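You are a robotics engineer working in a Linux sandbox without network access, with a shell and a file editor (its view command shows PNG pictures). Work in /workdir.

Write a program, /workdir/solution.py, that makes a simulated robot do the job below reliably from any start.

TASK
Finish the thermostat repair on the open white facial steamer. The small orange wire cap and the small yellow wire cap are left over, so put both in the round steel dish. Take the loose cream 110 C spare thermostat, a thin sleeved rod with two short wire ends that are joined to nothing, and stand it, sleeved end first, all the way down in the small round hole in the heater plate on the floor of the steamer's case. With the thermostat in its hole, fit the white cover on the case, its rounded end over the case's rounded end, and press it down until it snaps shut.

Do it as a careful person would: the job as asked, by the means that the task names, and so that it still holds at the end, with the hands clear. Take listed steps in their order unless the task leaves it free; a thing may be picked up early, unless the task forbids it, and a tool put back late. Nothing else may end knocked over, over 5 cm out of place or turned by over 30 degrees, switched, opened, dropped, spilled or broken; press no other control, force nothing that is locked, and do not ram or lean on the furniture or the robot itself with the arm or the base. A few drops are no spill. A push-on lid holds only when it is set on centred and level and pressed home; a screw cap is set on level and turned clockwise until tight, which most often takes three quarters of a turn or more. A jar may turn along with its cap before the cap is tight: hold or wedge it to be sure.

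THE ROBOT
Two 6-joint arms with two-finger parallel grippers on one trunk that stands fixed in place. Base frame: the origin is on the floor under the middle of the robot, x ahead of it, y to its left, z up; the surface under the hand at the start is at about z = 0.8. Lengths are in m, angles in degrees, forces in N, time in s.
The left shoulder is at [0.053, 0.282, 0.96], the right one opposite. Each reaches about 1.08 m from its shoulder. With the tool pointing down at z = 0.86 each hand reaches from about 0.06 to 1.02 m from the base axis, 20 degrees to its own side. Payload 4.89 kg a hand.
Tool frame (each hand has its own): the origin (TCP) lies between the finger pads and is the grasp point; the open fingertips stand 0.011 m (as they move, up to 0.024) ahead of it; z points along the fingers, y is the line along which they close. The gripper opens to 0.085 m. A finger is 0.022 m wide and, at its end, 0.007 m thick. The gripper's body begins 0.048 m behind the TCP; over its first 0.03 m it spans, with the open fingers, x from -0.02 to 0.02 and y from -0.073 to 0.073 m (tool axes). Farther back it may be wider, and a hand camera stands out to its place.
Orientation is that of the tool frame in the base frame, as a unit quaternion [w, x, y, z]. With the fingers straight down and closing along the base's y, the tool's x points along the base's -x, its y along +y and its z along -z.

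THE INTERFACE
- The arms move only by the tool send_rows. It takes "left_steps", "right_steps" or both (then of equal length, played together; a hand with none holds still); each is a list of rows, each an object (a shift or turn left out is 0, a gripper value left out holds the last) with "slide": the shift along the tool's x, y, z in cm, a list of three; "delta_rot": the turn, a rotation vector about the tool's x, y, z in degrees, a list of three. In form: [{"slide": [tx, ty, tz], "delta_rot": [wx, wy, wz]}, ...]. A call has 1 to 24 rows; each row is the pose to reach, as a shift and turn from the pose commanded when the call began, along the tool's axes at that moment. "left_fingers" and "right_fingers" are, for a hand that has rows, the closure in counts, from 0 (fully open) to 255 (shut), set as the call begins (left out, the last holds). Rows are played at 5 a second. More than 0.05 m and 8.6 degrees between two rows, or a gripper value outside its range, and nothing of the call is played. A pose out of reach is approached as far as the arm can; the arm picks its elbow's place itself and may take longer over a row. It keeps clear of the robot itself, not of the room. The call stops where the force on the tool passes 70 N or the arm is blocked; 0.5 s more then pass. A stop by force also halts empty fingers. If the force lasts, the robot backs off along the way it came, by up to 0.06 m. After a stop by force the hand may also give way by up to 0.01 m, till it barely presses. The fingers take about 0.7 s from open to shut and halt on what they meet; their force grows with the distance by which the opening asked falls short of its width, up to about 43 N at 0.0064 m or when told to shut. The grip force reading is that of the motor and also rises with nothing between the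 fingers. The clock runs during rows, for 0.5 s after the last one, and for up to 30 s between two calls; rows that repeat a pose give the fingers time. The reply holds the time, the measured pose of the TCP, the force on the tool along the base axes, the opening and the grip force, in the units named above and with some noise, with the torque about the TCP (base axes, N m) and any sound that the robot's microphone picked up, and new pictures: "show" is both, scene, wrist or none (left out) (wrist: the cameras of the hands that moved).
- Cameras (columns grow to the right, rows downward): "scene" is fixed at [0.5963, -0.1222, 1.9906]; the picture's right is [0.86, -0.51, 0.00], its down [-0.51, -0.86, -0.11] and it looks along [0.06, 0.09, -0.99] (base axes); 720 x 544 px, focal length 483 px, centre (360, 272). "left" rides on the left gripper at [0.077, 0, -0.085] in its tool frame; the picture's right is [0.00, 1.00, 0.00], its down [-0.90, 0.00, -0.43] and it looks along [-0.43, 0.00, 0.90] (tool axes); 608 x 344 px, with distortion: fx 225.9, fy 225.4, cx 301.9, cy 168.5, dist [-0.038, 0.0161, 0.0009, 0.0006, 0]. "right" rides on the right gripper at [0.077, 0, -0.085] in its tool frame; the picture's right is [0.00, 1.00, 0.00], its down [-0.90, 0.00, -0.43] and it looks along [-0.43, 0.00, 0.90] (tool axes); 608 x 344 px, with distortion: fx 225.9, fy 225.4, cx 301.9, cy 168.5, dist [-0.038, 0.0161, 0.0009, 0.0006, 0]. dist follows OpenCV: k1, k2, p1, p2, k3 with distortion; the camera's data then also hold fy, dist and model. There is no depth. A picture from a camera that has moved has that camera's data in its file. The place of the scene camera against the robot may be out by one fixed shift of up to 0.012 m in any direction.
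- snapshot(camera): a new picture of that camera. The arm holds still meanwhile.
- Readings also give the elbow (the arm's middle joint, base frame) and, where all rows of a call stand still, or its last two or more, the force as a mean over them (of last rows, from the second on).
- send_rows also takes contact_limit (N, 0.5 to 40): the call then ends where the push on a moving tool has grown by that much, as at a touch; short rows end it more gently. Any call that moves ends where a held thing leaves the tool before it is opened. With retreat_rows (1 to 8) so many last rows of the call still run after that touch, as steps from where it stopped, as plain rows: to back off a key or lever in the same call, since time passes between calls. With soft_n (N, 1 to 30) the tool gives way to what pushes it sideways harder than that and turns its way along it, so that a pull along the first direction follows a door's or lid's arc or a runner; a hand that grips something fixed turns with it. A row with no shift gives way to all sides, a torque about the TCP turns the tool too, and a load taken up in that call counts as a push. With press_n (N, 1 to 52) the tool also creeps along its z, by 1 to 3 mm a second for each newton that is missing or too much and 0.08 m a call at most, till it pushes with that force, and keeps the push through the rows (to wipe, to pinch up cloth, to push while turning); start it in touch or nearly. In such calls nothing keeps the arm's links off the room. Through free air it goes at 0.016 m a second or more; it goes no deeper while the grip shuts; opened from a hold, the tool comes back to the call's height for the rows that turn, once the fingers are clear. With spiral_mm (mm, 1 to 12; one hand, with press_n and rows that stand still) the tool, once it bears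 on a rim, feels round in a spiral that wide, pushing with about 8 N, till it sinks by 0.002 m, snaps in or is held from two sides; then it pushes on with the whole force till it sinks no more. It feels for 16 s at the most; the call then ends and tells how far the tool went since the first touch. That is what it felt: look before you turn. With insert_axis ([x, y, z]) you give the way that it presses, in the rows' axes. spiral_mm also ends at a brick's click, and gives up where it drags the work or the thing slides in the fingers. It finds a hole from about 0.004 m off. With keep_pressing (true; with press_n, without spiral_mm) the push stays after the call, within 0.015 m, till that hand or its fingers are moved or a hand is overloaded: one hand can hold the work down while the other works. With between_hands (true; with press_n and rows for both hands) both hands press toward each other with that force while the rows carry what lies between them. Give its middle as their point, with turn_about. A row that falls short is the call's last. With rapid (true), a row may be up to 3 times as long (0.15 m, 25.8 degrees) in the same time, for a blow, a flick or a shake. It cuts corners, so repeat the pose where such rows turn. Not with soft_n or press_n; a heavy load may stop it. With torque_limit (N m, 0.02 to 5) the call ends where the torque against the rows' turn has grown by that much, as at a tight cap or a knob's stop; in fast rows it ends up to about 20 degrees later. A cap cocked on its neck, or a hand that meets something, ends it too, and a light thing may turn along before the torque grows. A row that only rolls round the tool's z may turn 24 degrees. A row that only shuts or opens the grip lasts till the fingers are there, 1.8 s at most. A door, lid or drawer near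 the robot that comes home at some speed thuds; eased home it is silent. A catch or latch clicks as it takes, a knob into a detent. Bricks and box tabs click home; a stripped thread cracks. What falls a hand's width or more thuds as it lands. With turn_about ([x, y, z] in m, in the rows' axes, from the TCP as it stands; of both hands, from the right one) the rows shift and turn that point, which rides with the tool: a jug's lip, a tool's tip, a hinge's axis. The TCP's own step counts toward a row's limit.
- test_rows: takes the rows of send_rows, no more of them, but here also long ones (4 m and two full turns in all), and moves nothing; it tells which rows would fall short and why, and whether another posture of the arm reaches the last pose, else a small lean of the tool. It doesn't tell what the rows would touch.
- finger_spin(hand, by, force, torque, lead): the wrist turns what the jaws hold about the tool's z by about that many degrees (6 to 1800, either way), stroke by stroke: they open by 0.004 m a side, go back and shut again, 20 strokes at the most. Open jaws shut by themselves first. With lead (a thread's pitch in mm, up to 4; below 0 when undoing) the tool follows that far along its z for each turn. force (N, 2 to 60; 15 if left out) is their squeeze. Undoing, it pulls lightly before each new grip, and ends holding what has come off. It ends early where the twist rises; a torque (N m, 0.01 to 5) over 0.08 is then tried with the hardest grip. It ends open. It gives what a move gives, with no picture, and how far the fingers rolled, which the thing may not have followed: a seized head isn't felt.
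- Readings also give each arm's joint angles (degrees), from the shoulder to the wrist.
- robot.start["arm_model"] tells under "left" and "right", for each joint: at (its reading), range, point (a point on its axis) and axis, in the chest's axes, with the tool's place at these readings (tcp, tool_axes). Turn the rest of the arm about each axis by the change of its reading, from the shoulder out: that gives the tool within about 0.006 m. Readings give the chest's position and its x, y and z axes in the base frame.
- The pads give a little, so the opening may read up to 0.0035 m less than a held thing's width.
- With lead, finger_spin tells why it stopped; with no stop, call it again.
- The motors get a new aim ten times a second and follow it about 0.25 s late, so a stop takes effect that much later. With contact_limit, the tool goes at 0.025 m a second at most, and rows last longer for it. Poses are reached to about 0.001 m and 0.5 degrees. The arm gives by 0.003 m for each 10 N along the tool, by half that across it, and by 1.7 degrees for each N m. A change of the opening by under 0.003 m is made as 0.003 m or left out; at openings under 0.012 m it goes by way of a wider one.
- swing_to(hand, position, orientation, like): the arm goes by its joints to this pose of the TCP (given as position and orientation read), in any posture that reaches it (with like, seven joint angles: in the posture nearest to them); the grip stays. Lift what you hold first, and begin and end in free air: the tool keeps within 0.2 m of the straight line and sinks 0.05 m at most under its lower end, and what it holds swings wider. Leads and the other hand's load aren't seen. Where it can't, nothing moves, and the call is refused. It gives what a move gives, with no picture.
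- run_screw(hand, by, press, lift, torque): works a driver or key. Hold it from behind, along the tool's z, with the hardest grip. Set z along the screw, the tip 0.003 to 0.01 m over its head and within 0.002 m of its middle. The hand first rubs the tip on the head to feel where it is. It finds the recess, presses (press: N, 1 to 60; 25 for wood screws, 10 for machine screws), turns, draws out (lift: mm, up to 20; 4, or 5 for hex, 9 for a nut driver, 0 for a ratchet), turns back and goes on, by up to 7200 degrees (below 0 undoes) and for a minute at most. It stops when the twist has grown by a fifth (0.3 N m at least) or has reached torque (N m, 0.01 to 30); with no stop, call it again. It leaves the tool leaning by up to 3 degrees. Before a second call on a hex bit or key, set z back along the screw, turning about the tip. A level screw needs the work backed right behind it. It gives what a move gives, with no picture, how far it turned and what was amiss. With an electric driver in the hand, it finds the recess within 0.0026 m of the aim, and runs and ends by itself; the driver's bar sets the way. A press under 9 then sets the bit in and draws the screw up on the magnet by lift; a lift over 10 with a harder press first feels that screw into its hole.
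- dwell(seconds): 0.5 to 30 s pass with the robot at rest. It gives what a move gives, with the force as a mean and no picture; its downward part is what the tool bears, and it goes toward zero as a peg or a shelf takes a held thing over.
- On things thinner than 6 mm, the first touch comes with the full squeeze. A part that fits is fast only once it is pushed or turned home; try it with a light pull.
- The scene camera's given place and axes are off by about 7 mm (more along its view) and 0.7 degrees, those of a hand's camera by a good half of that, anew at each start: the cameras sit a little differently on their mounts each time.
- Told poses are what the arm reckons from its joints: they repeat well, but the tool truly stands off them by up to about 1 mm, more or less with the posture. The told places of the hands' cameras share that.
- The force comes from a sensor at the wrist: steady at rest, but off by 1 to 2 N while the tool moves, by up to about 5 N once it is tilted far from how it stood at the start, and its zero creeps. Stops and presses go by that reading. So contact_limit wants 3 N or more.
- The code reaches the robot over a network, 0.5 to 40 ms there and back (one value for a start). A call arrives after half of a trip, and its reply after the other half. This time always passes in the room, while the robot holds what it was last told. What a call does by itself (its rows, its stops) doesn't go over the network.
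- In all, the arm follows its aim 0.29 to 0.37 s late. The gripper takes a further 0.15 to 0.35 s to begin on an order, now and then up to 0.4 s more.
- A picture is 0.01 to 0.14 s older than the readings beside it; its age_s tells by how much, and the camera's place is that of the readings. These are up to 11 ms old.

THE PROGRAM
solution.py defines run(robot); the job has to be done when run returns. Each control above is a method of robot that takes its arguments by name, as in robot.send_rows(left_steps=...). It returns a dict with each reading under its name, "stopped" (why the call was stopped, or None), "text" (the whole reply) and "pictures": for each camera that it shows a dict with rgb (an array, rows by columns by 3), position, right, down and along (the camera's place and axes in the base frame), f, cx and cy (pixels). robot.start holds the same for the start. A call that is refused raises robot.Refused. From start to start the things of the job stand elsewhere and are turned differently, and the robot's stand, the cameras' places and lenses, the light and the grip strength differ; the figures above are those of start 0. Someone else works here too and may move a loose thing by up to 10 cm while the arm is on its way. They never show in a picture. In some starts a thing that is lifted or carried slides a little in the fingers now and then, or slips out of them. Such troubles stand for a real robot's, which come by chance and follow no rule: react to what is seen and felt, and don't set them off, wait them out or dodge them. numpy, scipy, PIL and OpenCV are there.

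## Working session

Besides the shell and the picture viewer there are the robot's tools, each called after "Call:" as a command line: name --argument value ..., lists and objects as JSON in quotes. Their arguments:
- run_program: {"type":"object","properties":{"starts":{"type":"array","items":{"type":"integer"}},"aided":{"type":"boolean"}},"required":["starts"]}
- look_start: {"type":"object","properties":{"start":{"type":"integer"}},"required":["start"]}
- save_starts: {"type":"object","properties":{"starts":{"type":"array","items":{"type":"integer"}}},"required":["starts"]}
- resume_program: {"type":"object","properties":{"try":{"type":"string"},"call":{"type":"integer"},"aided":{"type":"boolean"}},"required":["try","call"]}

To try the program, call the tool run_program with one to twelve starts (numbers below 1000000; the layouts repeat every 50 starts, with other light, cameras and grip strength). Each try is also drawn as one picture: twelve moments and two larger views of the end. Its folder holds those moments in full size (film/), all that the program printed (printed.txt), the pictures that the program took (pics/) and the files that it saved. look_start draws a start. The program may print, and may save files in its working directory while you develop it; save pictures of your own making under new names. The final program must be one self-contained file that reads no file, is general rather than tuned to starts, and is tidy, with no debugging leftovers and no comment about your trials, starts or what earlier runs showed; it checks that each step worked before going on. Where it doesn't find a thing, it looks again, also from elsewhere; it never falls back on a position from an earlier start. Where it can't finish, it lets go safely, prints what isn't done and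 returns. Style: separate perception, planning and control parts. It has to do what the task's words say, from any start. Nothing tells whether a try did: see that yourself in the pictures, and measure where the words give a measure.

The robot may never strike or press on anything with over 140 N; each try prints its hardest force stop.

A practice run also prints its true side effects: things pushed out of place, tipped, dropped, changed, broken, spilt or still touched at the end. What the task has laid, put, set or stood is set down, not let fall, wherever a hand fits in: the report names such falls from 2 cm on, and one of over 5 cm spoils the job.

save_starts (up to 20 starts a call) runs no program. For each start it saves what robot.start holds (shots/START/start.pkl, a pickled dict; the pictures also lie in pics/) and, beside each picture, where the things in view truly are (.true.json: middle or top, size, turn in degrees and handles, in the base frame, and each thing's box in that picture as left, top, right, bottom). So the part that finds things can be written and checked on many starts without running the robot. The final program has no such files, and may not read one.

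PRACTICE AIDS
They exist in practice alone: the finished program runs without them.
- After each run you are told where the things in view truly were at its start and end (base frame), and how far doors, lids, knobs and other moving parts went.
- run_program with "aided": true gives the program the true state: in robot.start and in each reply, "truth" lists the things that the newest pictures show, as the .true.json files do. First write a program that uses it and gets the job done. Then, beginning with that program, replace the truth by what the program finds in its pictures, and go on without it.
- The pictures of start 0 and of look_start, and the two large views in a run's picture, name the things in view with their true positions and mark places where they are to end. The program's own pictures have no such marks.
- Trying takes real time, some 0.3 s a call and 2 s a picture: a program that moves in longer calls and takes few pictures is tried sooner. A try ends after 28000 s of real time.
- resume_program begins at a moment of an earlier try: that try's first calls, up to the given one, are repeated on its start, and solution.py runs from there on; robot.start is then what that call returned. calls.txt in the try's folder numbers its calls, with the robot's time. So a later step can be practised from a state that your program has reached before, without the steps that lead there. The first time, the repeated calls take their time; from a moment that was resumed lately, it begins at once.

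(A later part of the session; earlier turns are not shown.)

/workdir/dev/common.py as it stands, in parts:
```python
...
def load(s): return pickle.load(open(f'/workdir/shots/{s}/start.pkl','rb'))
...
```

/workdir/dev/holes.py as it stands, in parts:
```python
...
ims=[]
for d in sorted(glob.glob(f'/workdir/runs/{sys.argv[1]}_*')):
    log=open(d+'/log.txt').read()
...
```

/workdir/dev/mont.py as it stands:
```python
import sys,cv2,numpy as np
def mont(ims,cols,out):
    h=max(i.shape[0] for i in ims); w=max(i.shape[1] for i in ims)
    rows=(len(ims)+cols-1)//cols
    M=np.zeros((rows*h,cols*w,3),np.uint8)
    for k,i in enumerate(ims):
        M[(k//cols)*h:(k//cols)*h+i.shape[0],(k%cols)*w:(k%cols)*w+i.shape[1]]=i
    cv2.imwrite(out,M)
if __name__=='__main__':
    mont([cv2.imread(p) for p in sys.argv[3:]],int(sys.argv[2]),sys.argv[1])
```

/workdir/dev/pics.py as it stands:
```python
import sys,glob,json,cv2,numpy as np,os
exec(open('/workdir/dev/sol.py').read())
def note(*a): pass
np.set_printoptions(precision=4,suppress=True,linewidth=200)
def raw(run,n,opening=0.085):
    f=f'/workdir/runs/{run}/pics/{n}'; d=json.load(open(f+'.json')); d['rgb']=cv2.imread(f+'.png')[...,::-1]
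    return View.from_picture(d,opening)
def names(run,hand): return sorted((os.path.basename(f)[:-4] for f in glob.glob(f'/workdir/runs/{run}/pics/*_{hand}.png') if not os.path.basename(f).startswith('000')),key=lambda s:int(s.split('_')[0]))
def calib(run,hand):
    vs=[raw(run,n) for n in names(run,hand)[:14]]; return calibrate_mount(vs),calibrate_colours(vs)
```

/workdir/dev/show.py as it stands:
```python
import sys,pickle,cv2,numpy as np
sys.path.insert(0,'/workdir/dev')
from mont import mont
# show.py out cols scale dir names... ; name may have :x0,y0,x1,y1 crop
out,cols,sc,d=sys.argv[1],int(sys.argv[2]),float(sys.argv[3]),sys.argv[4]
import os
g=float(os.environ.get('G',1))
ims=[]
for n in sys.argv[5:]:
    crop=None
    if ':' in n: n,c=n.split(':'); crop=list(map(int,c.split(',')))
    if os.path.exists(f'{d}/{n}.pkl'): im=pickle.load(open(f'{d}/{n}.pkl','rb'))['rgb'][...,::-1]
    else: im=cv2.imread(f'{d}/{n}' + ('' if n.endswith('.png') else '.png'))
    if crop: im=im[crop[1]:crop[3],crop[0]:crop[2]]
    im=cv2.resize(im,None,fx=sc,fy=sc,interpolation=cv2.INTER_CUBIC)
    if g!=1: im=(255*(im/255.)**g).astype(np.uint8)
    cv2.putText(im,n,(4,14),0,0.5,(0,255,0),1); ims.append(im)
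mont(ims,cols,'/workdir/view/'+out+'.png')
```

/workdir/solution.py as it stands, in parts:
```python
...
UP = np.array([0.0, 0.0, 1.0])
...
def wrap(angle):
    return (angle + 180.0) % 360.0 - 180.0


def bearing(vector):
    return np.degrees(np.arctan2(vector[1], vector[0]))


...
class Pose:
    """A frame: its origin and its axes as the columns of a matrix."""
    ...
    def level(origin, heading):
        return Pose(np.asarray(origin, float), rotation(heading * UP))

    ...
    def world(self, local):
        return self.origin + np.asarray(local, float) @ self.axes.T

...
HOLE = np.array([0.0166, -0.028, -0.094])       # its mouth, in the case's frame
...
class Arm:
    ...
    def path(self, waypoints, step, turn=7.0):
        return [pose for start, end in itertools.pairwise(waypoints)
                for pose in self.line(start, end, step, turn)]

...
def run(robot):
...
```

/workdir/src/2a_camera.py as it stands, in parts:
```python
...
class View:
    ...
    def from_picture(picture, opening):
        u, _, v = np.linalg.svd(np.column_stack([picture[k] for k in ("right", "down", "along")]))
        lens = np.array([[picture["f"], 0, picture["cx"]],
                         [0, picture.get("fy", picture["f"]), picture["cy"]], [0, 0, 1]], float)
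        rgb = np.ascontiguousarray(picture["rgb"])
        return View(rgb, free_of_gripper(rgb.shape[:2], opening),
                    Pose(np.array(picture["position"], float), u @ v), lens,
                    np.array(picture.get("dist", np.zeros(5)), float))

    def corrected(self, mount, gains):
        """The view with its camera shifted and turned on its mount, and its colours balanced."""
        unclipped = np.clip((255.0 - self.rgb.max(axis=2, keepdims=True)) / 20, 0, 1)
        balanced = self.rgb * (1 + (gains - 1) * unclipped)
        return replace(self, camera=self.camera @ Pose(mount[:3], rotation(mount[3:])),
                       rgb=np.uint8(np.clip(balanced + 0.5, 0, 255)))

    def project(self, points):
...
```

Call:
run_program --starts '[511,516,548,561,566,598,537,525,504,519,532,538]' --aided false

```text
start 511: the program ran to its end; ended at 444 s after 295 calls; force stops 0; side effects: none; picture: runs/078_start511/film.png
truly, at the start (base frame, m): wire cap middle [0.944, 0.266, 0.81], turned 96.0 degrees; steel parts dish middle [0.377, -0.012, 0.821], turned 23.0 degrees; wire cap middle [0.952, 0.227, 0.81], turned 79.0 degrees; spare thermostat middle [0.451, -0.2, 0.804], turned 90.0 degrees; heater hole top [0.723, -0.04, 0.819], turned -90.0 degrees; facial steamer middle [0.695, -0.058, 0.875], turned -90.0 degrees; heat knob middle [0.595, -0.074, 0.889], turned to 35.0 degrees (shut -35.0, open 35.0); steam nozzle middle [0.695, -0.3, 0.87], turned to 0.0 degrees (shut 0.0, open 90.0); steamer power switch middle [0.592, -0.019, 0.884], turned to -25.0 degrees (shut -25.0, open 25.0); red wire middle [0.696, -0.01, 0.884]; wired thermostat middle [0.646, -0.082, 0.844], turned 177.0 degrees; blue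 wire middle [0.711, 0.014, 0.871]; thermostat lead middle [0.664, -0.054, 0.861]; red wire splice middle [0.705, -0.048, 0.882], turned 106.0 degrees; insulating tape middle [0.7, 0.285, 0.814], turned 50.0 degrees; heater wire middle [0.712, -0.002, 0.857]
truly, at the end (base frame, m): wire cap middle [0.365, -0.024, 0.819], turned 51.0 degrees; steel parts dish middle [0.377, -0.012, 0.821], turned 23.0 degrees; wire cap middle [0.386, 0.002, 0.819], turned 51.0 degrees; facial steamer middle [0.695, -0.058, 0.875], turned -90.0 degrees; pliers middle [0.609, -0.568, 0.808], turned -15.0 degrees; steamer cord middle [0.594, 0.441, 0.807]
truly, parts that move: heat knob turns from -35 (shut) to 35 (open) degrees: 35 at the start, 35 to 35 on the way, 35 at the end; steam nozzle turns from 0 (shut) to 90 (open) degrees: 0 at the start, 0 to 0 on the way, 0 at the end; steamer power switch turns from -25 (shut) to 25 (open) degrees: -25 at the start, -25 to -25 on the way, -25 at the end; fuse test button slides from 0 (shut) to 2 (open) mm: -0 at the start, -0 to -0 on the way, -0 at the end; breaker test button slides from 0 (shut) to 2 (open) mm: -0 at the start, -0 to -0 on the way, -0 at the end; outlet breaker turns from -25 (shut) to 25 (open) degrees: 25 at the start, 25 to 25 on the way, 25 at the end; work lamp switch turns from -25 (shut) to 25 (open) degrees: 25 at the start, 25 to 25 on the way, 25 at the end; arm set screw turns from 0 (shut) to 540 (open) degrees: 0 at the start, 0 to 0 on the way, 0 at the end
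Done: find the open steamer.
Done: put both wire caps in the dish.
Done: stand the spare thermostat in the hole.
Done: fit the cover and snap it shut.

start 516: the program ran to its end; ended at 461 s after 304 calls; force stops 0; side effects: none; picture: runs/078_start516/film.png
truly, at the start (base frame, m): wire cap middle [0.944, 0.267, 0.81], turned 96.0 degrees; steel parts dish middle [0.319, 0.163, 0.821], turned 68.0 degrees; wire cap middle [0.952, 0.227, 0.81], turned 79.0 degrees; spare thermostat middle [0.451, -0.2, 0.804], turned 90.0 degrees; facial steamer middle [0.695, -0.057, 0.875], turned -90.0 degrees; steam nozzle middle [0.695, -0.3, 0.87], turned to 0.0 degrees (shut 0.0, open 90.0); heat knob middle [0.595, -0.074, 0.889], turned to 35.0 degrees (shut -35.0, open 35.0); fuse test button middle [0.644, 0.63, 0.831], slid to -0.0 (shut 0.0, open 0.002); steamer power switch middle [0.592, -0.019, 0.884], turned to -25.0 degrees (shut -25.0, open 25.0); wired thermostat middle [0.646, -0.082, 0.844], turned 177.0 degrees; steamer cord middle [0.593, 0.441, 0.807]; thermostat lead middle [0.664, -0.054, 0.861]; red wire splice middle [0.705, -0.048, 0.882], turned 106.0 degrees; fuse tester middle [0.68, 0.63, 0.818], turned -90.0 degrees; red wire middle [0.696, -0.01, 0.884]
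truly, at the end (base frame, m): wire cap middle [0.31, 0.148, 0.819], turned 67.0 degrees; steel parts dish middle [0.319, 0.163, 0.821], turned 68.0 degrees; wire cap middle [0.323, 0.179, 0.819], turned 67.0 degrees; facial steamer middle [0.695, -0.058, 0.875], turned -90.0 degrees; pliers middle [0.609, -0.568, 0.808], turned -15.0 degrees; steamer cord middle [0.593, 0.441, 0.807]
truly, parts that move: steam nozzle turns from 0 (shut) to 90 (open) degrees: 0 at the start, 0 to 0 on the way, 0 at the end; heat knob turns from -35 (shut) to 35 (open) degrees: 35 at the start, 35 to 35 on the way, 35 at the end; fuse test button slides from 0 (shut) to 2 (open) mm: -0 at the start, -0 to -0 on the way, -0 at the end; steamer power switch turns from -25 (shut) to 25 (open) degrees: -25 at the start, -25 to -25 on the way, -25 at the end; breaker test button slides from 0 (shut) to 2 (open) mm: -0 at the start, -0 to -0 on the way, -0 at the end; outlet breaker turns from -25 (shut) to 25 (open) degrees: 25 at the start, 25 to 25 on the way, 25 at the end; arm set screw turns from 0 (shut) to 540 (open) degrees: 0 at the start, 0 to 0 on the way, 0 at the end; front strap screw turns from 0 (shut) to 540 (open) degrees: 0 at the start, 0 to 0 on the way, 0 at the end
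Done: find the open steamer.
Done: put both wire caps in the dish.
Done: stand the spare thermostat in the hole.
Trouble: the right hand met something.
Done: fit the cover and snap it shut.

start 548: the program ran to its end; ended at 430 s after 289 calls; force stops 0; side effects: none; picture: runs/078_start548/film.png
truly, at the start (base frame, m): wire cap middle [0.944, 0.266, 0.81], turned 96.0 degrees; steel parts dish middle [0.424, 0.23, 0.821], turned 89.0 degrees; wire cap middle [0.952, 0.227, 0.81], turned 79.0 degrees; spare thermostat middle [0.451, -0.2, 0.804], turned 90.0 degrees; heater hole top [0.723, -0.04, 0.819], turned -90.0 degrees; facial steamer middle [0.695, -0.058, 0.875], turned -90.0 degrees; heat knob middle [0.595, -0.074, 0.889], turned to 35.0 degrees (shut -35.0, open 35.0); steam nozzle middle [0.695, -0.3, 0.87], turned to 0.0 degrees (shut 0.0, open 90.0); white switch lead middle [0.655, 0.013, 0.9]; insulating tape middle [0.7, 0.285, 0.814], turned 50.0 degrees; steamer power switch middle [0.592, -0.019, 0.884], turned to -25.0 degrees (shut -25.0, open 25.0); wired thermostat middle [0.646, -0.082, 0.844], turned 177.0 degrees; thermostat lead middle [0.664, -0.054, 0.861]; red wire splice middle [0.705, -0.048, 0.882], turned 106.0 degrees; blue wire middle [0.711, 0.014, 0.871]; steamer cord middle [0.593, 0.441, 0.807]
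truly, at the end (base frame, m): wire cap middle [0.42, 0.213, 0.819], turned 81.0 degrees; steel parts dish middle [0.424, 0.23, 0.821], turned 89.0 degrees; wire cap middle [0.424, 0.247, 0.819], turned 81.0 degrees; facial steamer middle [0.695, -0.058, 0.875], turned -90.0 degrees; pliers middle [0.609, -0.568, 0.808], turned -15.0 degrees; steamer cord middle [0.593, 0.441, 0.807]; fuse test button middle [0.644, 0.63, 0.831], slid to -0.0 (shut 0.0, open 0.002)
truly, parts that move: heat knob turns from -35 (shut) to 35 (open) degrees: 35 at the start, 35 to 35 on the way, 35 at the end; steam nozzle turns from 0 (shut) to 90 (open) degrees: 0 at the start, 0 to 0 on the way, 0 at the end; steamer power switch turns from -25 (shut) to 25 (open) degrees: -25 at the start, -25 to -25 on the way, -25 at the end; fuse test button slides from 0 (shut) to 2 (open) mm: -0 at the start, -0 to -0 on the way, -0 at the end; breaker test button slides from 0 (shut) to 2 (open) mm: -0 at the start, -0 to -0 on the way, -0 at the end; outlet breaker turns from -25 (shut) to 25 (open) degrees: 25 at the start, 25 to 25 on the way, 25 at the end; work lamp switch turns from -25 (shut) to 25 (open) degrees: 25 at the start, 25 to 25 on the way, 25 at the end; arm set screw turns from 0 (shut) to 540 (open) degrees: 0 at the start, 0 to 0 on the way, 0 at the end
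Done: find the open steamer.
Done: put both wire caps in the dish.
Done: stand the spare thermostat in the hole.
Done: fit the cover and snap it shut.

start 561: the program ran to its end; ended at 413 s after 283 calls; force stops 0; side effects: none; picture: runs/078_start561/film.png
truly, at the start (base frame, m): wire cap middle [0.944, 0.266, 0.81], turned 96.0 degrees; steel parts dish middle [0.377, -0.012, 0.821], turned 23.0 degrees; wire cap middle [0.952, 0.227, 0.81], turned 79.0 degrees; spare thermostat middle [0.451, -0.2, 0.804], turned 90.0 degrees; heater hole top [0.723, -0.04, 0.819], turned -90.0 degrees; facial steamer middle [0.695, -0.058, 0.875], turned -90.0 degrees; heat knob middle [0.595, -0.074, 0.889], turned to 35.0 degrees (shut -35.0, open 35.0); steamer power switch middle [0.592, -0.019, 0.884], turned to -25.0 degrees (shut -25.0, open 25.0); steam nozzle middle [0.695, -0.3, 0.87], turned to 0.0 degrees (shut 0.0, open 90.0); wired thermostat middle [0.646, -0.082, 0.844], turned 177.0 degrees; thermostat lead middle [0.664, -0.054, 0.861]; white switch lead middle [0.655, 0.013, 0.9]; red wire splice middle [0.705, -0.048, 0.882], turned 106.0 degrees; red wire middle [0.696, -0.01, 0.884]; thermostat lead middle [0.649, -0.03, 0.842]; brown wire splice middle [0.669, -0.035, 0.842], turned 16.0 degrees
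truly, at the end (base frame, m): wire cap middle [0.387, 0.002, 0.819], turned 51.0 degrees; steel parts dish middle [0.377, -0.012, 0.821], turned 23.0 degrees; wire cap middle [0.364, -0.024, 0.819], turned 50.0 degrees; facial steamer middle [0.695, -0.058, 0.875], turned -90.0 degrees; pliers middle [0.609, -0.568, 0.808], turned -15.0 degrees; steamer cord middle [0.594, 0.441, 0.807]
truly, parts that move: heat knob turns from -35 (shut) to 35 (open) degrees: 35 at the start, 35 to 35 on the way, 35 at the end; steamer power switch turns from -25 (shut) to 25 (open) degrees: -25 at the start, -25 to -25 on the way, -25 at the end; steam nozzle turns from 0 (shut) to 90 (open) degrees: 0 at the start, 0 to 0 on the way, 0 at the end; fuse test button slides from 0 (shut) to 2 (open) mm: -0 at the start, -0 to -0 on the way, -0 at the end; breaker test button slides from 0 (shut) to 2 (open) mm: -0 at the start, -0 to -0 on the way, -0 at the end; outlet breaker turns from -25 (shut) to 25 (open) degrees: 25 at the start, 25 to 25 on the way, 25 at the end; work lamp switch turns from -25 (shut) to 25 (open) degrees: 25 at the start, 25 to 25 on the way, 25 at the end; arm set screw turns from 0 (shut) to 540 (open) degrees: 0 at the start, 0 to 0 on the way, 0 at the end
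Done: find the open steamer.
Done: put both wire caps in the dish.
Done: stand the spare thermostat in the hole.
Done: fit the cover and snap it shut.

start 566: the program ran to its end; ended at 426 s after 293 calls; force stops 0; side effects: none; picture: runs/078_start566/film.png
truly, at the start (base frame, m): wire cap middle [0.944, 0.266, 0.81], turned 96.0 degrees; steel parts dish middle [0.319, 0.163, 0.821], turned 68.0 degrees; wire cap middle [0.952, 0.227, 0.81], turned 79.0 degrees; spare thermostat middle [0.451, -0.2, 0.804], turned 90.0 degrees; heater hole top [0.723, -0.04, 0.819], turned -90.0 degrees; facial steamer middle [0.695, -0.058, 0.875], turned -90.0 degrees; steam nozzle middle [0.695, -0.3, 0.87], turned to 0.0 degrees (shut 0.0, open 90.0); heat knob middle [0.595, -0.074, 0.889], turned to 35.0 degrees (shut -35.0, open 35.0); white switch lead middle [0.655, 0.013, 0.9]; insulation offcut middle [0.645, -0.445, 0.802], turned 110.0 degrees; white lamp lead middle [0.669, 0.026, 0.881]; steamer power switch middle [0.592, -0.019, 0.884], turned to -25.0 degrees (shut -25.0, open 25.0); thermostat lead middle [0.664, -0.054, 0.861]; red wire splice middle [0.705, -0.048, 0.882], turned 106.0 degrees; red wire middle [0.696, -0.01, 0.884]; blue wire middle [0.711, 0.014, 0.871]
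truly, at the end (base frame, m): wire cap middle [0.312, 0.147, 0.819], turned 67.0 degrees; steel parts dish middle [0.319, 0.163, 0.821], turned 68.0 degrees; wire cap middle [0.323, 0.179, 0.819], turned 67.0 degrees; facial steamer middle [0.695, -0.058, 0.875], turned -90.0 degrees; pliers middle [0.609, -0.568, 0.808], turned -15.0 degrees; steamer cord middle [0.594, 0.441, 0.807]
truly, parts that move: steam nozzle turns from 0 (shut) to 90 (open) degrees: 0 at the start, 0 to 0 on the way, 0 at the end; heat knob turns from -35 (shut) to 35 (open) degrees: 35 at the start, 35 to 35 on the way, 35 at the end; steamer power switch turns from -25 (shut) to 25 (open) degrees: -25 at the start, -25 to -25 on the way, -25 at the end; fuse test button slides from 0 (shut) to 2 (open) mm: -0 at the start, -0 to -0 on the way, -0 at the end; breaker test button slides from 0 (shut) to 2 (open) mm: -0 at the start, -0 to -0 on the way, -0 at the end; outlet breaker turns from -25 (shut) to 25 (open) degrees: 25 at the start, 25 to 25 on the way, 25 at the end; work lamp switch turns from -25 (shut) to 25 (open) degrees: 25 at the start, 25 to 25 on the way, 25 at the end; arm set screw turns from 0 (shut) to 540 (open) degrees: 0 at the start, 0 to 0 on the way, 0 at the end
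Done: find the open steamer.
Done: put both wire caps in the dish.
Done: stand the spare thermostat in the hole.
Done: fit the cover and snap it shut.

start 598: the program ran to its end; ended at 474 s after 312 calls; force stops 0; side effects: none; picture: runs/078_start598/film.png
truly, at the start (base frame, m): wire cap middle [0.944, 0.266, 0.81], turned 96.0 degrees; steel parts dish middle [0.424, 0.23, 0.821], turned 89.0 degrees; wire cap middle [0.952, 0.227, 0.81], turned 79.0 degrees; spare thermostat middle [0.451, -0.2, 0.804], turned 90.0 degrees; heater hole top [0.723, -0.04, 0.819], turned -90.0 degrees; facial steamer middle [0.695, -0.058, 0.875], turned -90.0 degrees; heat knob middle [0.595, -0.074, 0.889], turned to 35.0 degrees (shut -35.0, open 35.0); steam nozzle middle [0.695, -0.3, 0.87], turned to 0.0 degrees (shut 0.0, open 90.0); steamer power switch middle [0.592, -0.019, 0.884], turned to -25.0 degrees (shut -25.0, open 25.0); wired thermostat middle [0.646, -0.082, 0.844], turned 177.0 degrees; thermostat lead middle [0.664, -0.054, 0.861]; red wire splice middle [0.705, -0.048, 0.882], turned 106.0 degrees; white switch lead middle [0.655, 0.013, 0.9]; thermostat lead middle [0.649, -0.03, 0.842]; red wire middle [0.696, -0.01, 0.884]; brown wire splice middle [0.669, -0.035, 0.842], turned 16.0 degrees
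truly, at the end (base frame, m): wire cap middle [0.42, 0.212, 0.819], turned 81.0 degrees; steel parts dish middle [0.424, 0.23, 0.821], turned 89.0 degrees; wire cap middle [0.424, 0.246, 0.819], turned 81.0 degrees; facial steamer middle [0.695, -0.058, 0.875], turned -90.0 degrees; pliers middle [0.609, -0.568, 0.808], turned -15.0 degrees; steamer cord middle [0.594, 0.441, 0.807]
truly, parts that move: heat knob turns from -35 (shut) to 35 (open) degrees: 35 at the start, 35 to 35 on the way, 35 at the end; steam nozzle turns from 0 (shut) to 90 (open) degrees: 0 at the start, 0 to 0 on the way, 0 at the end; steamer power switch turns from -25 (shut) to 25 (open) degrees: -25 at the start, -25 to -25 on the way, -25 at the end; fuse test button slides from 0 (shut) to 2 (open) mm: -0 at the start, -0 to -0 on the way, -0 at the end; breaker test button slides from 0 (shut) to 2 (open) mm: -0 at the start, -0 to -0 on the way, -0 at the end; outlet breaker turns from -25 (shut) to 25 (open) degrees: 25 at the start, 25 to 25 on the way, 25 at the end; work lamp switch turns from -25 (shut) to 25 (open) degrees: 25 at the start, 25 to 25 on the way, 25 at the end; arm set screw turns from 0 (shut) to 540 (open) degrees: 0 at the start, 0 to 0 on the way, 0 at the end
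Done: find the open steamer.
Done: put both wire caps in the dish.
Done: stand the spare thermostat in the hole.
Trouble: the right hand met something.
Done: fit the cover and snap it shut.

start 537: the program ran to its end; ended at 431 s after 287 calls; force stops 0; side effects: none; picture: runs/078_start537/film.png
truly, at the start (base frame, m): wire cap middle [0.944, 0.316, 0.81], turned 96.0 degrees; steel parts dish middle [0.414, 0.083, 0.821], turned -3.0 degrees; wire cap middle [0.952, 0.277, 0.81], turned 79.0 degrees; spare thermostat middle [0.451, -0.15, 0.804], turned 90.0 degrees; heater hole top [0.723, 0.01, 0.819], turned -90.0 degrees; facial steamer middle [0.695, -0.008, 0.875], turned -90.0 degrees; white switch lead middle [0.655, 0.063, 0.9]; steamer power switch middle [0.592, 0.031, 0.884], turned to -25.0 degrees (shut -25.0, open 25.0); steam nozzle middle [0.695, -0.25, 0.87], turned to 0.0 degrees (shut 0.0, open 90.0); white lamp lead middle [0.669, 0.076, 0.881]; heat knob middle [0.595, -0.024, 0.889], turned to 35.0 degrees (shut -35.0, open 35.0); red wire middle [0.696, 0.04, 0.884]; blue wire middle [0.711, 0.064, 0.871]; brown wire middle [0.669, 0.055, 0.851]; red wire splice middle [0.705, 0.002, 0.882], turned 106.0 degrees; thermostat lead middle [0.649, 0.02, 0.842]
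truly, at the end (base frame, m): wire cap middle [0.405, 0.069, 0.819], turned 62.0 degrees; steel parts dish middle [0.414, 0.083, 0.821], turned -3.0 degrees; wire cap middle [0.421, 0.098, 0.819], turned 62.0 degrees; facial steamer middle [0.695, -0.008, 0.875], turned -90.0 degrees; steamer cord middle [0.593, 0.491, 0.807]; pliers middle [0.609, -0.518, 0.808], turned -15.0 degrees
truly, parts that move: steamer power switch turns from -25 (shut) to 25 (open) degrees: -25 at the start, -25 to -25 on the way, -25 at the end; steam nozzle turns from 0 (shut) to 90 (open) degrees: 0 at the start, 0 to 0 on the way, 0 at the end; heat knob turns from -35 (shut) to 35 (open) degrees: 35 at the start, 35 to 35 on the way, 35 at the end; fuse test button slides from 0 (shut) to 2 (open) mm: -0 at the start, -0 to -0 on the way, -0 at the end; breaker test button slides from 0 (shut) to 2 (open) mm: -0 at the start, -0 to -0 on the way, -0 at the end; work lamp switch turns from -25 (shut) to 25 (open) degrees: 25 at the start, 25 to 25 on the way, 25 at the end; arm set screw turns from 0 (shut) to 540 (open) degrees: 0 at the start, 0 to 0 on the way, 0 at the end; front strap screw turns from 0 (shut) to 540 (open) degrees: 0 at the start, 0 to 0 on the way, 0 at the end
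Done: find the open steamer.
Done: put both wire caps in the dish.
Done: stand the spare thermostat in the hole.
Done: fit the cover and snap it shut.

start 525: the program ran to its end; ended at 443 s after 303 calls; force stops 0; side effects: none; picture: runs/078_start525/film.png
truly, at the start (base frame, m): wire cap middle [0.894, 0.266, 0.81], turned 96.0 degrees; steel parts dish middle [0.271, 0.145, 0.821], turned -69.0 degrees; wire cap middle [0.902, 0.227, 0.81], turned 79.0 degrees; spare thermostat middle [0.401, -0.2, 0.804], turned 90.0 degrees; facial steamer middle [0.645, -0.058, 0.875], turned -90.0 degrees; steam nozzle middle [0.645, -0.3, 0.87], turned to 0.0 degrees (shut 0.0, open 90.0); insulation offcut middle [0.595, -0.445, 0.802], turned 110.0 degrees; insulation offcut middle [0.55, -0.4, 0.802], turned 30.0 degrees; steamer power switch middle [0.542, -0.019, 0.884], turned to -25.0 degrees (shut -25.0, open 25.0); red wire middle [0.646, -0.01, 0.884]; arm set screw middle [0.641, -0.092, 0.886], turned to 0.0 degrees (shut 0.0, open 540.0); blue wire middle [0.661, 0.014, 0.871]; steamer cover middle [0.852, -0.478, 0.816], turned -82.0 degrees; pliers middle [0.559, -0.568, 0.808], turned -15.0 degrees; brown wire middle [0.619, 0.005, 0.851]; heat knob middle [0.545, -0.074, 0.889], turned to 35.0 degrees (shut -35.0, open 35.0)
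truly, at the end (base frame, m): wire cap middle [0.279, 0.16, 0.819], turned 60.0 degrees; steel parts dish middle [0.271, 0.145, 0.821], turned -69.0 degrees; wire cap middle [0.262, 0.13, 0.819], turned 60.0 degrees; facial steamer middle [0.645, -0.058, 0.875], turned -90.0 degrees; pliers middle [0.559, -0.568, 0.808], turned -15.0 degrees; steamer cord middle [0.544, 0.441, 0.807]; insulation offcut middle [0.55, -0.4, 0.802], turned 30.0 degrees; insulation offcut middle [0.595, -0.445, 0.802], turned 110.0 degrees
truly, parts that move: steam nozzle turns from 0 (shut) to 90 (open) degrees: 0 at the start, 0 to 0 on the way, 0 at the end; steamer power switch turns from -25 (shut) to 25 (open) degrees: -25 at the start, -25 to -25 on the way, -25 at the end; arm set screw turns from 0 (shut) to 540 (open) degrees: 0 at the start, 0 to 0 on the way, 0 at the end; heat knob turns from -35 (shut) to 35 (open) degrees: 35 at the start, 35 to 35 on the way, 35 at the end; work lamp switch turns from -25 (shut) to 25 (open) degrees: 25 at the start, 25 to 25 on the way, 25 at the end; soldering station dial turns from 0 (shut) to 270 (open) degrees: 0 at the start, 0 to 0 on the way, 0 at the end; fuse test button slides from 0 (shut) to 2 (open) mm: -0 at the start, -0 to -0 on the way, -0 at the end; breaker test button slides from 0 (shut) to 2 (open) mm: -0 at the start, -0 to -0 on the way, -0 at the end
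Done: find the open steamer.
Done: put both wire caps in the dish.
Done: stand the spare thermostat in the hole.
Done: fit the cover and snap it shut.

start 504: the program ran to its end; ended at 440 s after 284 calls; force stops 0; side effects: none; picture: runs/078_start504/film.png
truly, at the start (base frame, m): wire cap middle [0.894, 0.417, 0.81], turned 96.0 degrees; steel parts dish middle [0.341, 0.13, 0.821], turned 152.0 degrees; wire cap middle [0.902, 0.377, 0.81], turned 79.0 degrees; spare thermostat middle [0.401, -0.05, 0.804], turned 90.0 degrees; heater hole top [0.673, 0.11, 0.819], turned -90.0 degrees; facial steamer middle [0.645, 0.093, 0.875], turned -90.0 degrees; heat knob middle [0.545, 0.076, 0.889], turned to 35.0 degrees (shut -35.0, open 35.0); insulating tape middle [0.65, 0.435, 0.814], turned 50.0 degrees; steam nozzle middle [0.645, -0.15, 0.87], turned to 0.0 degrees (shut 0.0, open 90.0); steamer power switch middle [0.542, 0.131, 0.884], turned to -25.0 degrees (shut -25.0, open 25.0); blackened fuse middle [0.62, 0.57, 0.803], turned -11.0 degrees; wired thermostat middle [0.596, 0.068, 0.844], turned 177.0 degrees; thermostat lead middle [0.614, 0.096, 0.861]; steamer cord middle [0.543, 0.591, 0.807]; red wire splice middle [0.655, 0.102, 0.882], turned 106.0 degrees; insulating tape middle [0.705, 0.295, 0.814], turned -70.0 degrees
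truly, at the end (base frame, m): wire cap middle [0.348, 0.145, 0.819], turned 64.0 degrees; steel parts dish middle [0.341, 0.13, 0.821], turned 152.0 degrees; wire cap middle [0.333, 0.114, 0.819], turned 63.0 degrees; facial steamer middle [0.645, 0.093, 0.875], turned -90.0 degrees; steamer cord middle [0.543, 0.591, 0.807]; pliers middle [0.559, -0.418, 0.808], turned -15.0 degrees; blackened fuse middle [0.62, 0.57, 0.803], turned -11.0 degrees
truly, parts that move: heat knob turns from -35 (shut) to 35 (open) degrees: 35 at the start, 35 to 35 on the way, 35 at the end; steam nozzle turns from 0 (shut) to 90 (open) degrees: 0 at the start, 0 to 0 on the way, 0 at the end; steamer power switch turns from -25 (shut) to 25 (open) degrees: -25 at the start, -25 to -25 on the way, -25 at the end; work lamp switch turns from -25 (shut) to 25 (open) degrees: 25 at the start, 25 to 25 on the way, 25 at the end; arm set screw turns from 0 (shut) to 540 (open) degrees: 0 at the start, 0 to 0 on the way, 0 at the end; rear strap screw turns from 0 (shut) to 540 (open) degrees: 0 at the start, 0 to 0 on the way, 0 at the end; front strap screw turns from 0 (shut) to 540 (open) degrees: 0 at the start, 0 to 0 on the way, 0 at the end; nose plate screw turns from 0 (shut) to 540 (open) degrees: 0 at the start, 0 to 0 on the way, 0 at the end
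Done: find the open steamer.
Done: put both wire caps in the dish.
Done: stand the spare thermostat in the hole.
Done: fit the cover and snap it shut.

start 519: the program ran to its end; ended at 441 s after 297 calls; force stops 0; side effects: none; picture: runs/078_start519/film.png
truly, at the start (base frame, m): wire cap middle [0.894, 0.266, 0.81], turned 96.0 degrees; steel parts dish middle [0.341, 0.065, 0.821], turned 90.0 degrees; wire cap middle [0.902, 0.227, 0.81], turned 79.0 degrees; spare thermostat middle [0.401, -0.2, 0.804], turned 90.0 degrees; heater hole top [0.673, -0.04, 0.819], turned -90.0 degrees; facial steamer middle [0.645, -0.058, 0.875], turned -90.0 degrees; white switch lead middle [0.605, 0.013, 0.9]; white lamp lead middle [0.619, 0.026, 0.881]; blue wire middle [0.661, 0.014, 0.871]; red wire middle [0.646, -0.01, 0.884]; steam nozzle middle [0.645, -0.3, 0.87], turned to 0.0 degrees (shut 0.0, open 90.0); steamer power switch middle [0.542, -0.019, 0.884], turned to -25.0 degrees (shut -25.0, open 25.0); brown wire middle [0.619, 0.005, 0.851]; heater wire middle [0.662, -0.002, 0.857]; earth wire middle [0.633, 0.004, 0.846]; insulating tape middle [0.705, 0.145, 0.814], turned -70.0 degrees
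truly, at the end (base frame, m): wire cap middle [0.35, 0.08, 0.819], turned 56.0 degrees; steel parts dish middle [0.341, 0.065, 0.821], turned 90.0 degrees; wire cap middle [0.332, 0.051, 0.819], turned 56.0 degrees; facial steamer middle [0.645, -0.058, 0.875], turned -90.0 degrees; pliers middle [0.559, -0.568, 0.808], turned -15.0 degrees; steamer cord middle [0.543, 0.441, 0.807]; insulation offcut middle [0.55, -0.4, 0.802], turned 30.0 degrees; insulation offcut middle [0.595, -0.445, 0.802], turned 110.0 degrees
truly, parts that move: steam nozzle turns from 0 (shut) to 90 (open) degrees: 0 at the start, 0 to 0 on the way, 0 at the end; steamer power switch turns from -25 (shut) to 25 (open) degrees: -25 at the start, -25 to -25 on the way, -25 at the end; arm set screw turns from 0 (shut) to 540 (open) degrees: 0 at the start, 0 to 0 on the way, 0 at the end; front strap screw turns from 0 (shut) to 540 (open) degrees: 0 at the start, 0 to 0 on the way, 0 at the end; soldering station dial turns from 0 (shut) to 270 (open) degrees: 0 at the start, 0 to 0 on the way, 0 at the end; fuse test button slides from 0 (shut) to 2 (open) mm: -0 at the start, -0 to -0 on the way, -0 at the end; heat knob turns from -35 (shut) to 35 (open) degrees: 35 at the start, 35 to 35 on the way, 35 at the end; breaker test button slides from 0 (shut) to 2 (open) mm: -0 at the start, -0 to -0 on the way, -0 at the end
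Done: find the open steamer.
Done: put both wire caps in the dish.
Done: stand the spare thermostat in the hole.
Done: fit the cover and snap it shut.

start 532: the program ran to its end; ended at 448 s after 304 calls; force stops 0; side effects: none; picture: runs/078_start532/film.png
truly, at the start (base frame, m): wire cap middle [0.894, 0.316, 0.81], turned 96.0 degrees; steel parts dish middle [0.302, 0.117, 0.821], turned 121.0 degrees; wire cap middle [0.902, 0.277, 0.81], turned 79.0 degrees; spare thermostat middle [0.401, -0.15, 0.804], turned 90.0 degrees; heater hole top [0.673, 0.01, 0.819], turned -90.0 degrees; facial steamer middle [0.645, -0.008, 0.875], turned -90.0 degrees; steam nozzle middle [0.645, -0.25, 0.87], turned to 0.0 degrees (shut 0.0, open 90.0); heat knob middle [0.545, -0.024, 0.889], turned to 35.0 degrees (shut -35.0, open 35.0); steamer power switch middle [0.542, 0.031, 0.884], turned to -25.0 degrees (shut -25.0, open 25.0); insulating tape middle [0.65, 0.335, 0.814], turned 50.0 degrees; blue wire middle [0.661, 0.064, 0.871]; red wire middle [0.646, 0.04, 0.884]; wired thermostat middle [0.596, -0.032, 0.844], turned 177.0 degrees; brown wire middle [0.619, 0.055, 0.851]; insulating tape middle [0.705, 0.195, 0.814], turned -70.0 degrees; thermostat lead middle [0.614, -0.004, 0.861]
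truly, at the end (base frame, m): wire cap middle [0.311, 0.131, 0.819], turned 59.0 degrees; steel parts dish middle [0.302, 0.117, 0.821], turned 121.0 degrees; wire cap middle [0.293, 0.102, 0.819], turned 59.0 degrees; facial steamer middle [0.646, -0.008, 0.875], turned -90.0 degrees; pliers middle [0.559, -0.518, 0.808], turned -15.0 degrees; steamer cord middle [0.544, 0.491, 0.807]; blackened fuse middle [0.62, 0.47, 0.803], turned -11.0 degrees; insulation offcut middle [0.55, -0.35, 0.802], turned 30.0 degrees
truly, parts that move: steam nozzle turns from 0 (shut) to 90 (open) degrees: 0 at the start, 0 to 0 on the way, 0 at the end; heat knob turns from -35 (shut) to 35 (open) degrees: 35 at the start, 35 to 35 on the way, 35 at the end; steamer power switch turns from -25 (shut) to 25 (open) degrees: -25 at the start, -25 to -25 on the way, -25 at the end; fuse test button slides from 0 (shut) to 2 (open) mm: -0 at the start, -0 to -0 on the way, -0 at the end; breaker test button slides from 0 (shut) to 2 (open) mm: -0 at the start, -0 to -0 on the way, -0 at the end; outlet breaker turns from -25 (shut) to 25 (open) degrees: 25 at the start, 25 to 25 on the way, 25 at the end; arm set screw turns from 0 (shut) to 540 (open) degrees: 0 at the start, 0 to 0 on the way, 0 at the end; front strap screw turns from 0 (shut) to 540 (open) degrees: 0 at the start, 0 to 0 on the way, 0 at the end
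Done: find the open steamer.
Done: put both wire caps in the dish.
Done: stand the spare thermostat in the hole.
Done: fit the cover and snap it shut.

start 538: the program ran to its end; ended at 420 s after 303 calls; force stops 0; side effects: none; picture: runs/078_start538/film.png
truly, at the start (base frame, m): wire cap middle [0.894, 0.366, 0.81], turned 96.0 degrees; steel parts dish middle [0.279, 0.339, 0.821], turned -61.0 degrees; wire cap middle [0.902, 0.327, 0.81], turned 79.0 degrees; spare thermostat middle [0.401, -0.1, 0.804], turned 90.0 degrees; heater hole top [0.673, 0.06, 0.819], turned -90.0 degrees; facial steamer middle [0.645, 0.042, 0.875], turned -90.0 degrees; insulating tape middle [0.65, 0.385, 0.814], turned 50.0 degrees; steam nozzle middle [0.645, -0.2, 0.87], turned to 0.0 degrees (shut 0.0, open 90.0); heat knob middle [0.545, 0.026, 0.889], turned to 35.0 degrees (shut -35.0, open 35.0); arm set screw middle [0.641, 0.008, 0.886], turned to 0.0 degrees (shut 0.0, open 540.0); insulation offcut middle [0.715, 0.49, 0.802], turned 75.0 degrees; front strap screw middle [0.621, 0.002, 0.86], turned to 0.0 degrees (shut 0.0, open 540.0); blackened fuse middle [0.62, 0.52, 0.803], turned -11.0 degrees; insulating tape middle [0.705, 0.245, 0.814], turned -70.0 degrees; rear strap screw middle [0.669, 0.002, 0.86], turned to 0.0 degrees (shut 0.0, open 540.0); steamer power switch middle [0.542, 0.081, 0.884], turned to -25.0 degrees (shut -25.0, open 25.0)
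truly, at the end (base frame, m): wire cap middle [0.275, 0.356, 0.819], turned 104.0 degrees; steel parts dish middle [0.279, 0.339, 0.821], turned -61.0 degrees; wire cap middle [0.284, 0.323, 0.819], turned 104.0 degrees; facial steamer middle [0.645, 0.043, 0.875], turned -90.0 degrees; steamer cord middle [0.544, 0.541, 0.807]; pliers middle [0.559, -0.468, 0.808], turned -15.0 degrees; blackened fuse middle [0.62, 0.52, 0.803], turned -11.0 degrees
truly, parts that move: steam nozzle turns from 0 (shut) to 90 (open) degrees: 0 at the start, 0 to 0 on the way, 0 at the end; heat knob turns from -35 (shut) to 35 (open) degrees: 35 at the start, 35 to 35 on the way, 35 at the end; arm set screw turns from 0 (shut) to 540 (open) degrees: 0 at the start, 0 to 0 on the way, 0 at the end; front strap screw turns from 0 (shut) to 540 (open) degrees: 0 at the start, 0 to 0 on the way, 0 at the end; rear strap screw turns from 0 (shut) to 540 (open) degrees: 0 at the start, 0 to 0 on the way, 0 at the end; steamer power switch turns from -25 (shut) to 25 (open) degrees: -25 at the start, -25 to -25 on the way, -25 at the end; fuse test button slides from 0 (shut) to 2 (open) mm: -0 at the start, -0 to -0 on the way, -0 at the end; work lamp switch turns from -25 (shut) to 25 (open) degrees: 25 at the start, 25 to 25 on the way, 25 at the end
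Done: find the open steamer.
Done: put both wire caps in the dish.
Done: stand the spare thermostat in the hole.
Done: fit the cover and snap it shut.
```

```bash
cd /workdir; cat > /tmp/v.py <<'EOF'
exec(open('/workdir/dev/pics.py').read())
from multiprocessing import Pool
import sys
def one(run):
    m,g=calib(run,'left'); ns=names(run,'left')
    s=int(run.split('start')[1])%50
    c=[t['centre'] for t in json.load(open(f'/workdir/shots/{s}/pics/000_scene.true.json'))['things'] if t['name']=='facial steamer'][0]
    case=Pose.level([c[0],c[1]+0.001,0.945],90)
    want=viewpoints
    # the check view of the hole: camera facing case.heading-140
    best=None
    for n in ns[14:]:
        d=json.load(open(f'/workdir/runs/{run}/pics/{n}.json'))
        if abs(wrap(bearing(-np.array(d['down']))+50))<8 and np.linalg.norm(np.array(d['position'])[:2]-c[:2])<0.12: best=n
    tiles=[]
    for n,p,r in ((best,case.world(HOLE)+0.008*UP,26),(ns[-1],case.origin,150)):
        v=raw(run,n).corrected(m,g); u,w=np.rint(v.project(p[None])[0] if not isinstance(v.project(p[None]),tuple) else v.project(p[None])[0][0]).astype(int)[:2]
        im=cv2.copyMakeBorder(cv2.imread(f'/workdir/runs/{run}/pics/{n}.png'),200,200,200,200,cv2.BORDER_CONSTANT)
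        t=cv2.resize(im[w+200-r:w+200+r,u+200-r:u+200+r],(230,230),interpolation=cv2.INTER_CUBIC)
        if r<50: t=np.uint8(255*(t/255.)**0.7)
        tiles.append(t)
    t=np.hstack(tiles); cv2.putText(t,run[9:],(3,14),0,0.5,(0,255,0),1); return t
runs=[os.path.basename(d) for d in sorted(glob.glob(f'/workdir/runs/{sys.argv[1]}_*'))]
with Pool(2) as P: T=P.map(one,runs)
cv2.imwrite('/workdir/view/v.png',np.vstack([np.hstack(T[i:i+3]) for i in range(0,12,3)]))
EOF
grep -n "    def " src/2a_camera.py; OMP_NUM_THREADS=1 python3 /tmp/v.py 078 2>&1 | tail -3; for s in 516 598; do ls runs/078_start$s/pics | grep png | tail -12 | tr '\n' ' '; echo; sed -n '195,235p' runs/078_start$s/calls.txt | awk '{printf "%s:%.1f%s ", $1,$2-p,substr($4,1,2); p=$2}'; echo; done
```

```text
30:    def from_picture(picture, opening):
39:    def corrected(self, mount, gains):
46:    def project(self, points):
57:    def local_rays(self, pixels):
63:    def sample(self, points):
99:    def misses(mount, chosen):
    raise self._value
FileNotFoundError: [Errno 2] No such file or directory: '/workdir/runs/078_start516/pics/None.json'
219_left.png 221_left.png 228_right.png 257_left.png 259_left.png 265_right.png 296_left.png 297_right.png 309_left.png 310_right.png 327_left.png 344_left.png 
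195:278.8sn 196:0.1te 197:1.5se 198:3.4se 199:1.2se 200:1.1se 201:1.0se 202:1.0se 203:1.0se 204:1.7se 205:3.3se 206:1.1se 207:1.4se 208:1.2se 209:1.1se 210:1.4se 211:5.4se 212:4.6se 213:2.2se 214:1.3se 215:2.0se 216:2.0se 217:3.8se 218:0.1te 219:4.4se 220:1.2se 221:0.0sn 222:0.1te 223:0.0sn 224:1.3se 225:4.5se 226:0.0te 227:3.8se 228:2.1se 229:0.0sn 230:0.1te 231:1.2se 232:3.4se 233:1.1se 234:1.0se 235:5.4se 
222_left.png 224_left.png 231_right.png 259_left.png 261_left.png 268_right.png 298_left.png 299_right.png 315_left.png 316_right.png 336_left.png 351_left.png 
195:278.9se 196:0.0te 197:3.2se 198:2.1se 199:0.0sn 200:0.1te 201:2.1se 202:3.4se 203:1.3se 204:1.0se 205:1.1se 206:1.0se 207:1.1se 208:1.6se 209:3.1se 210:1.1se 211:1.5se 212:1.2se 213:1.0se 214:1.5se 215:5.4se 216:4.8se 217:2.2se 218:1.3se 219:2.0se 220:4.3se 221:0.0te 222:4.6se 223:1.3se 224:0.0sn 225:0.0te 226:0.1sn 227:1.3se 228:4.4se 229:0.1te 230:4.0se 231:2.0se 232:0.1sn 233:0.1te 234:1.8se 235:3.5se 
```

```bash
cd /workdir && sed -i "s/if abs(wrap(bearing(-np.array(d\['down'\]))+50))<8 and/if abs(wrap(bearing(np.array(d['right']))+140))<12 and/; s/<0.12: best=n/<0.2: best=n/" /tmp/v.py && OMP_NUM_THREADS=1 python3 /tmp/v.py 078 2>&1 | tail -1; G=0.8 python3 dev/show.py a 2 1 runs/078_start516 pics/228_right pics/265_right ../078_start598/pics/231_right ../078_start598/pics/268_right
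```

```text
FileNotFoundError: [Errno 2] No such file or directory: '/workdir/runs/078_start516/pics/None.json'
```

View /workdir/view/v.png

```text
The path /workdir/view/v.png does not exist. Please provide a valid path.
```

View /workdir/view/a.png

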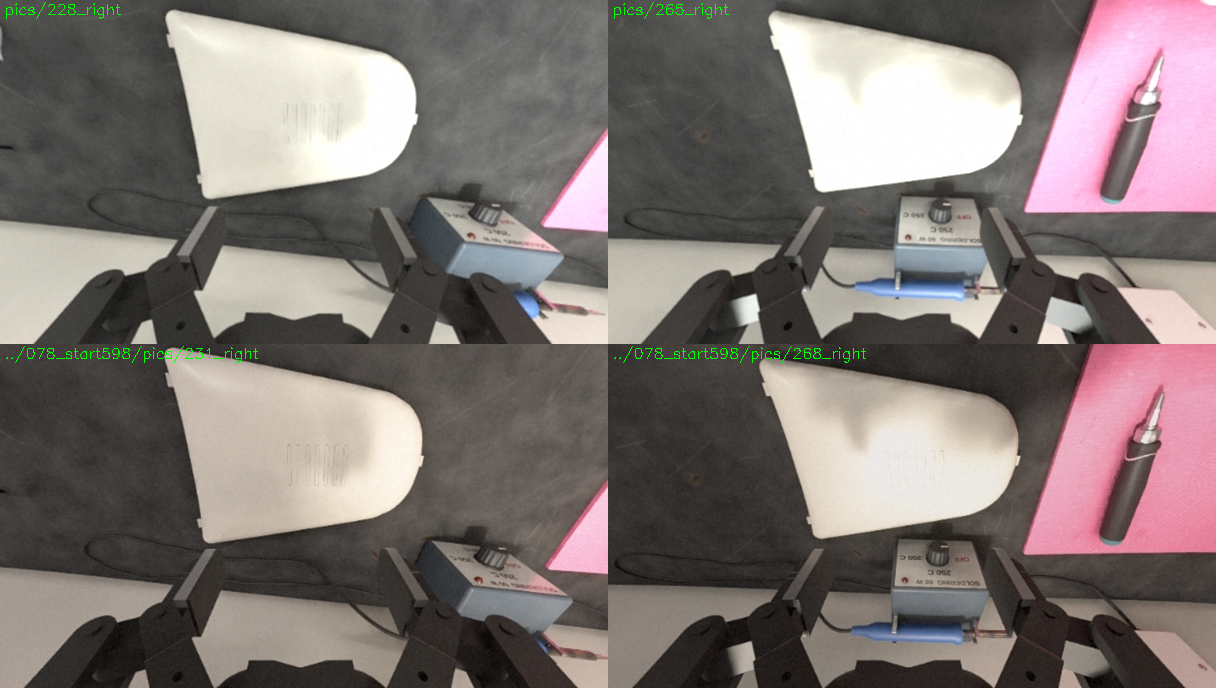

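```bash
cd /workdir && python3 - <<'EOF'
s=open('/tmp/v.py').read()
i=s.index("    best=None"); j=s.index("    tiles=[]")
s=s[:i]+'''    num=lambda n:int(n.split('_')[0])
    first=[n for n in names(run,'right')[14:] if json.load(open(f'/workdir/runs/{run}/pics/{n}.json'))['position'][0]>0.7][0]
    best=[n for n in ns if num(n)<num(first)][-3]
'''+s[j:]
open('/tmp/v.py','w').write(s)
EOF
OMP_NUM_THREADS=1 python3 /tmp/v.py 078 2>&1 | tail -1; cp /tmp/v.py dev/verify.py
```

```text
(no output)
```

View /workdir/view/v.png

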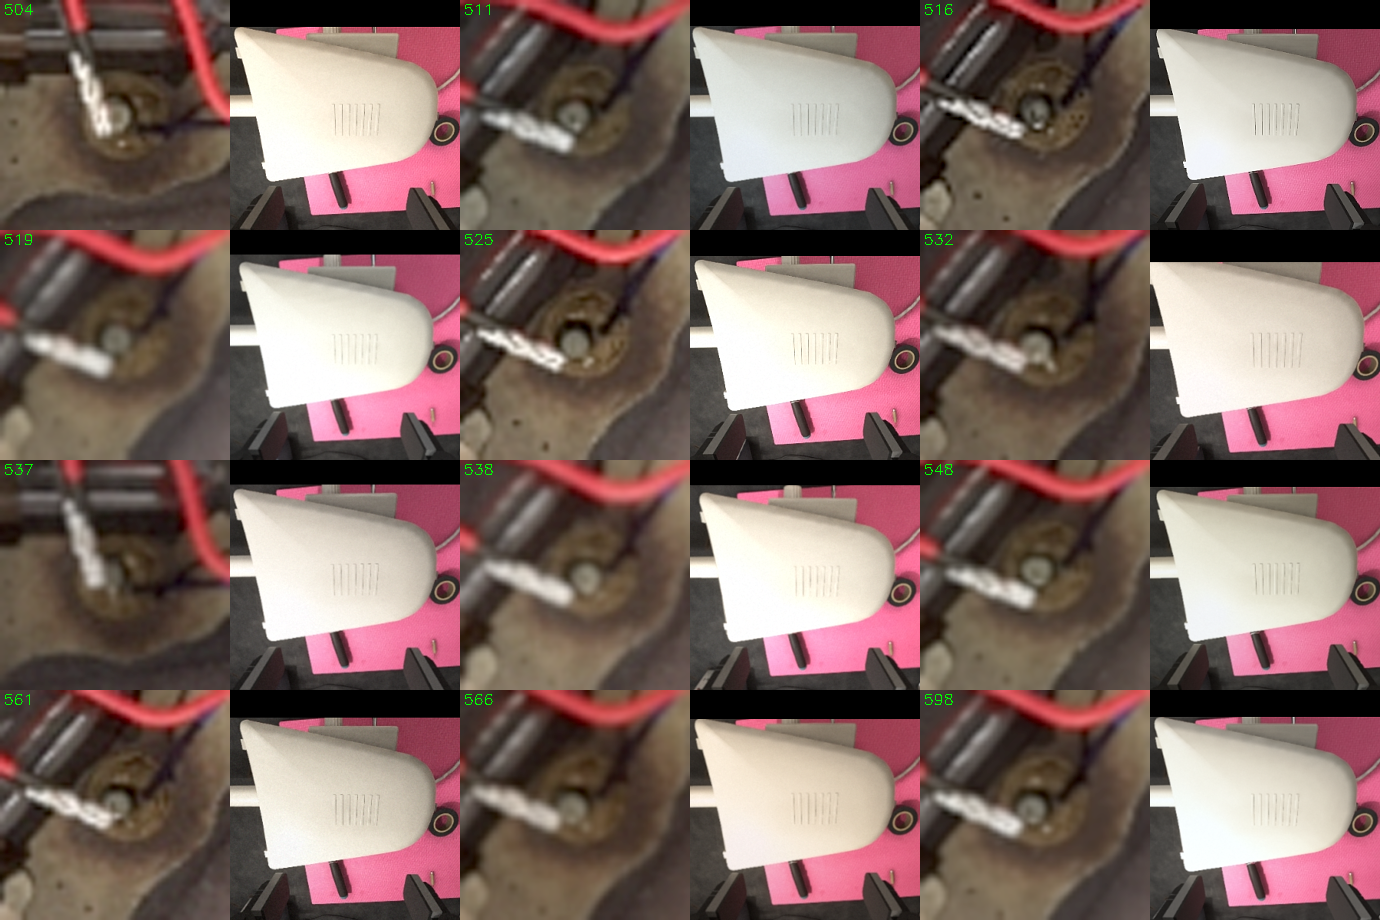

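```bash
cd /workdir && cmp solution.py final_v3.py && echo same
```

```text
same
```

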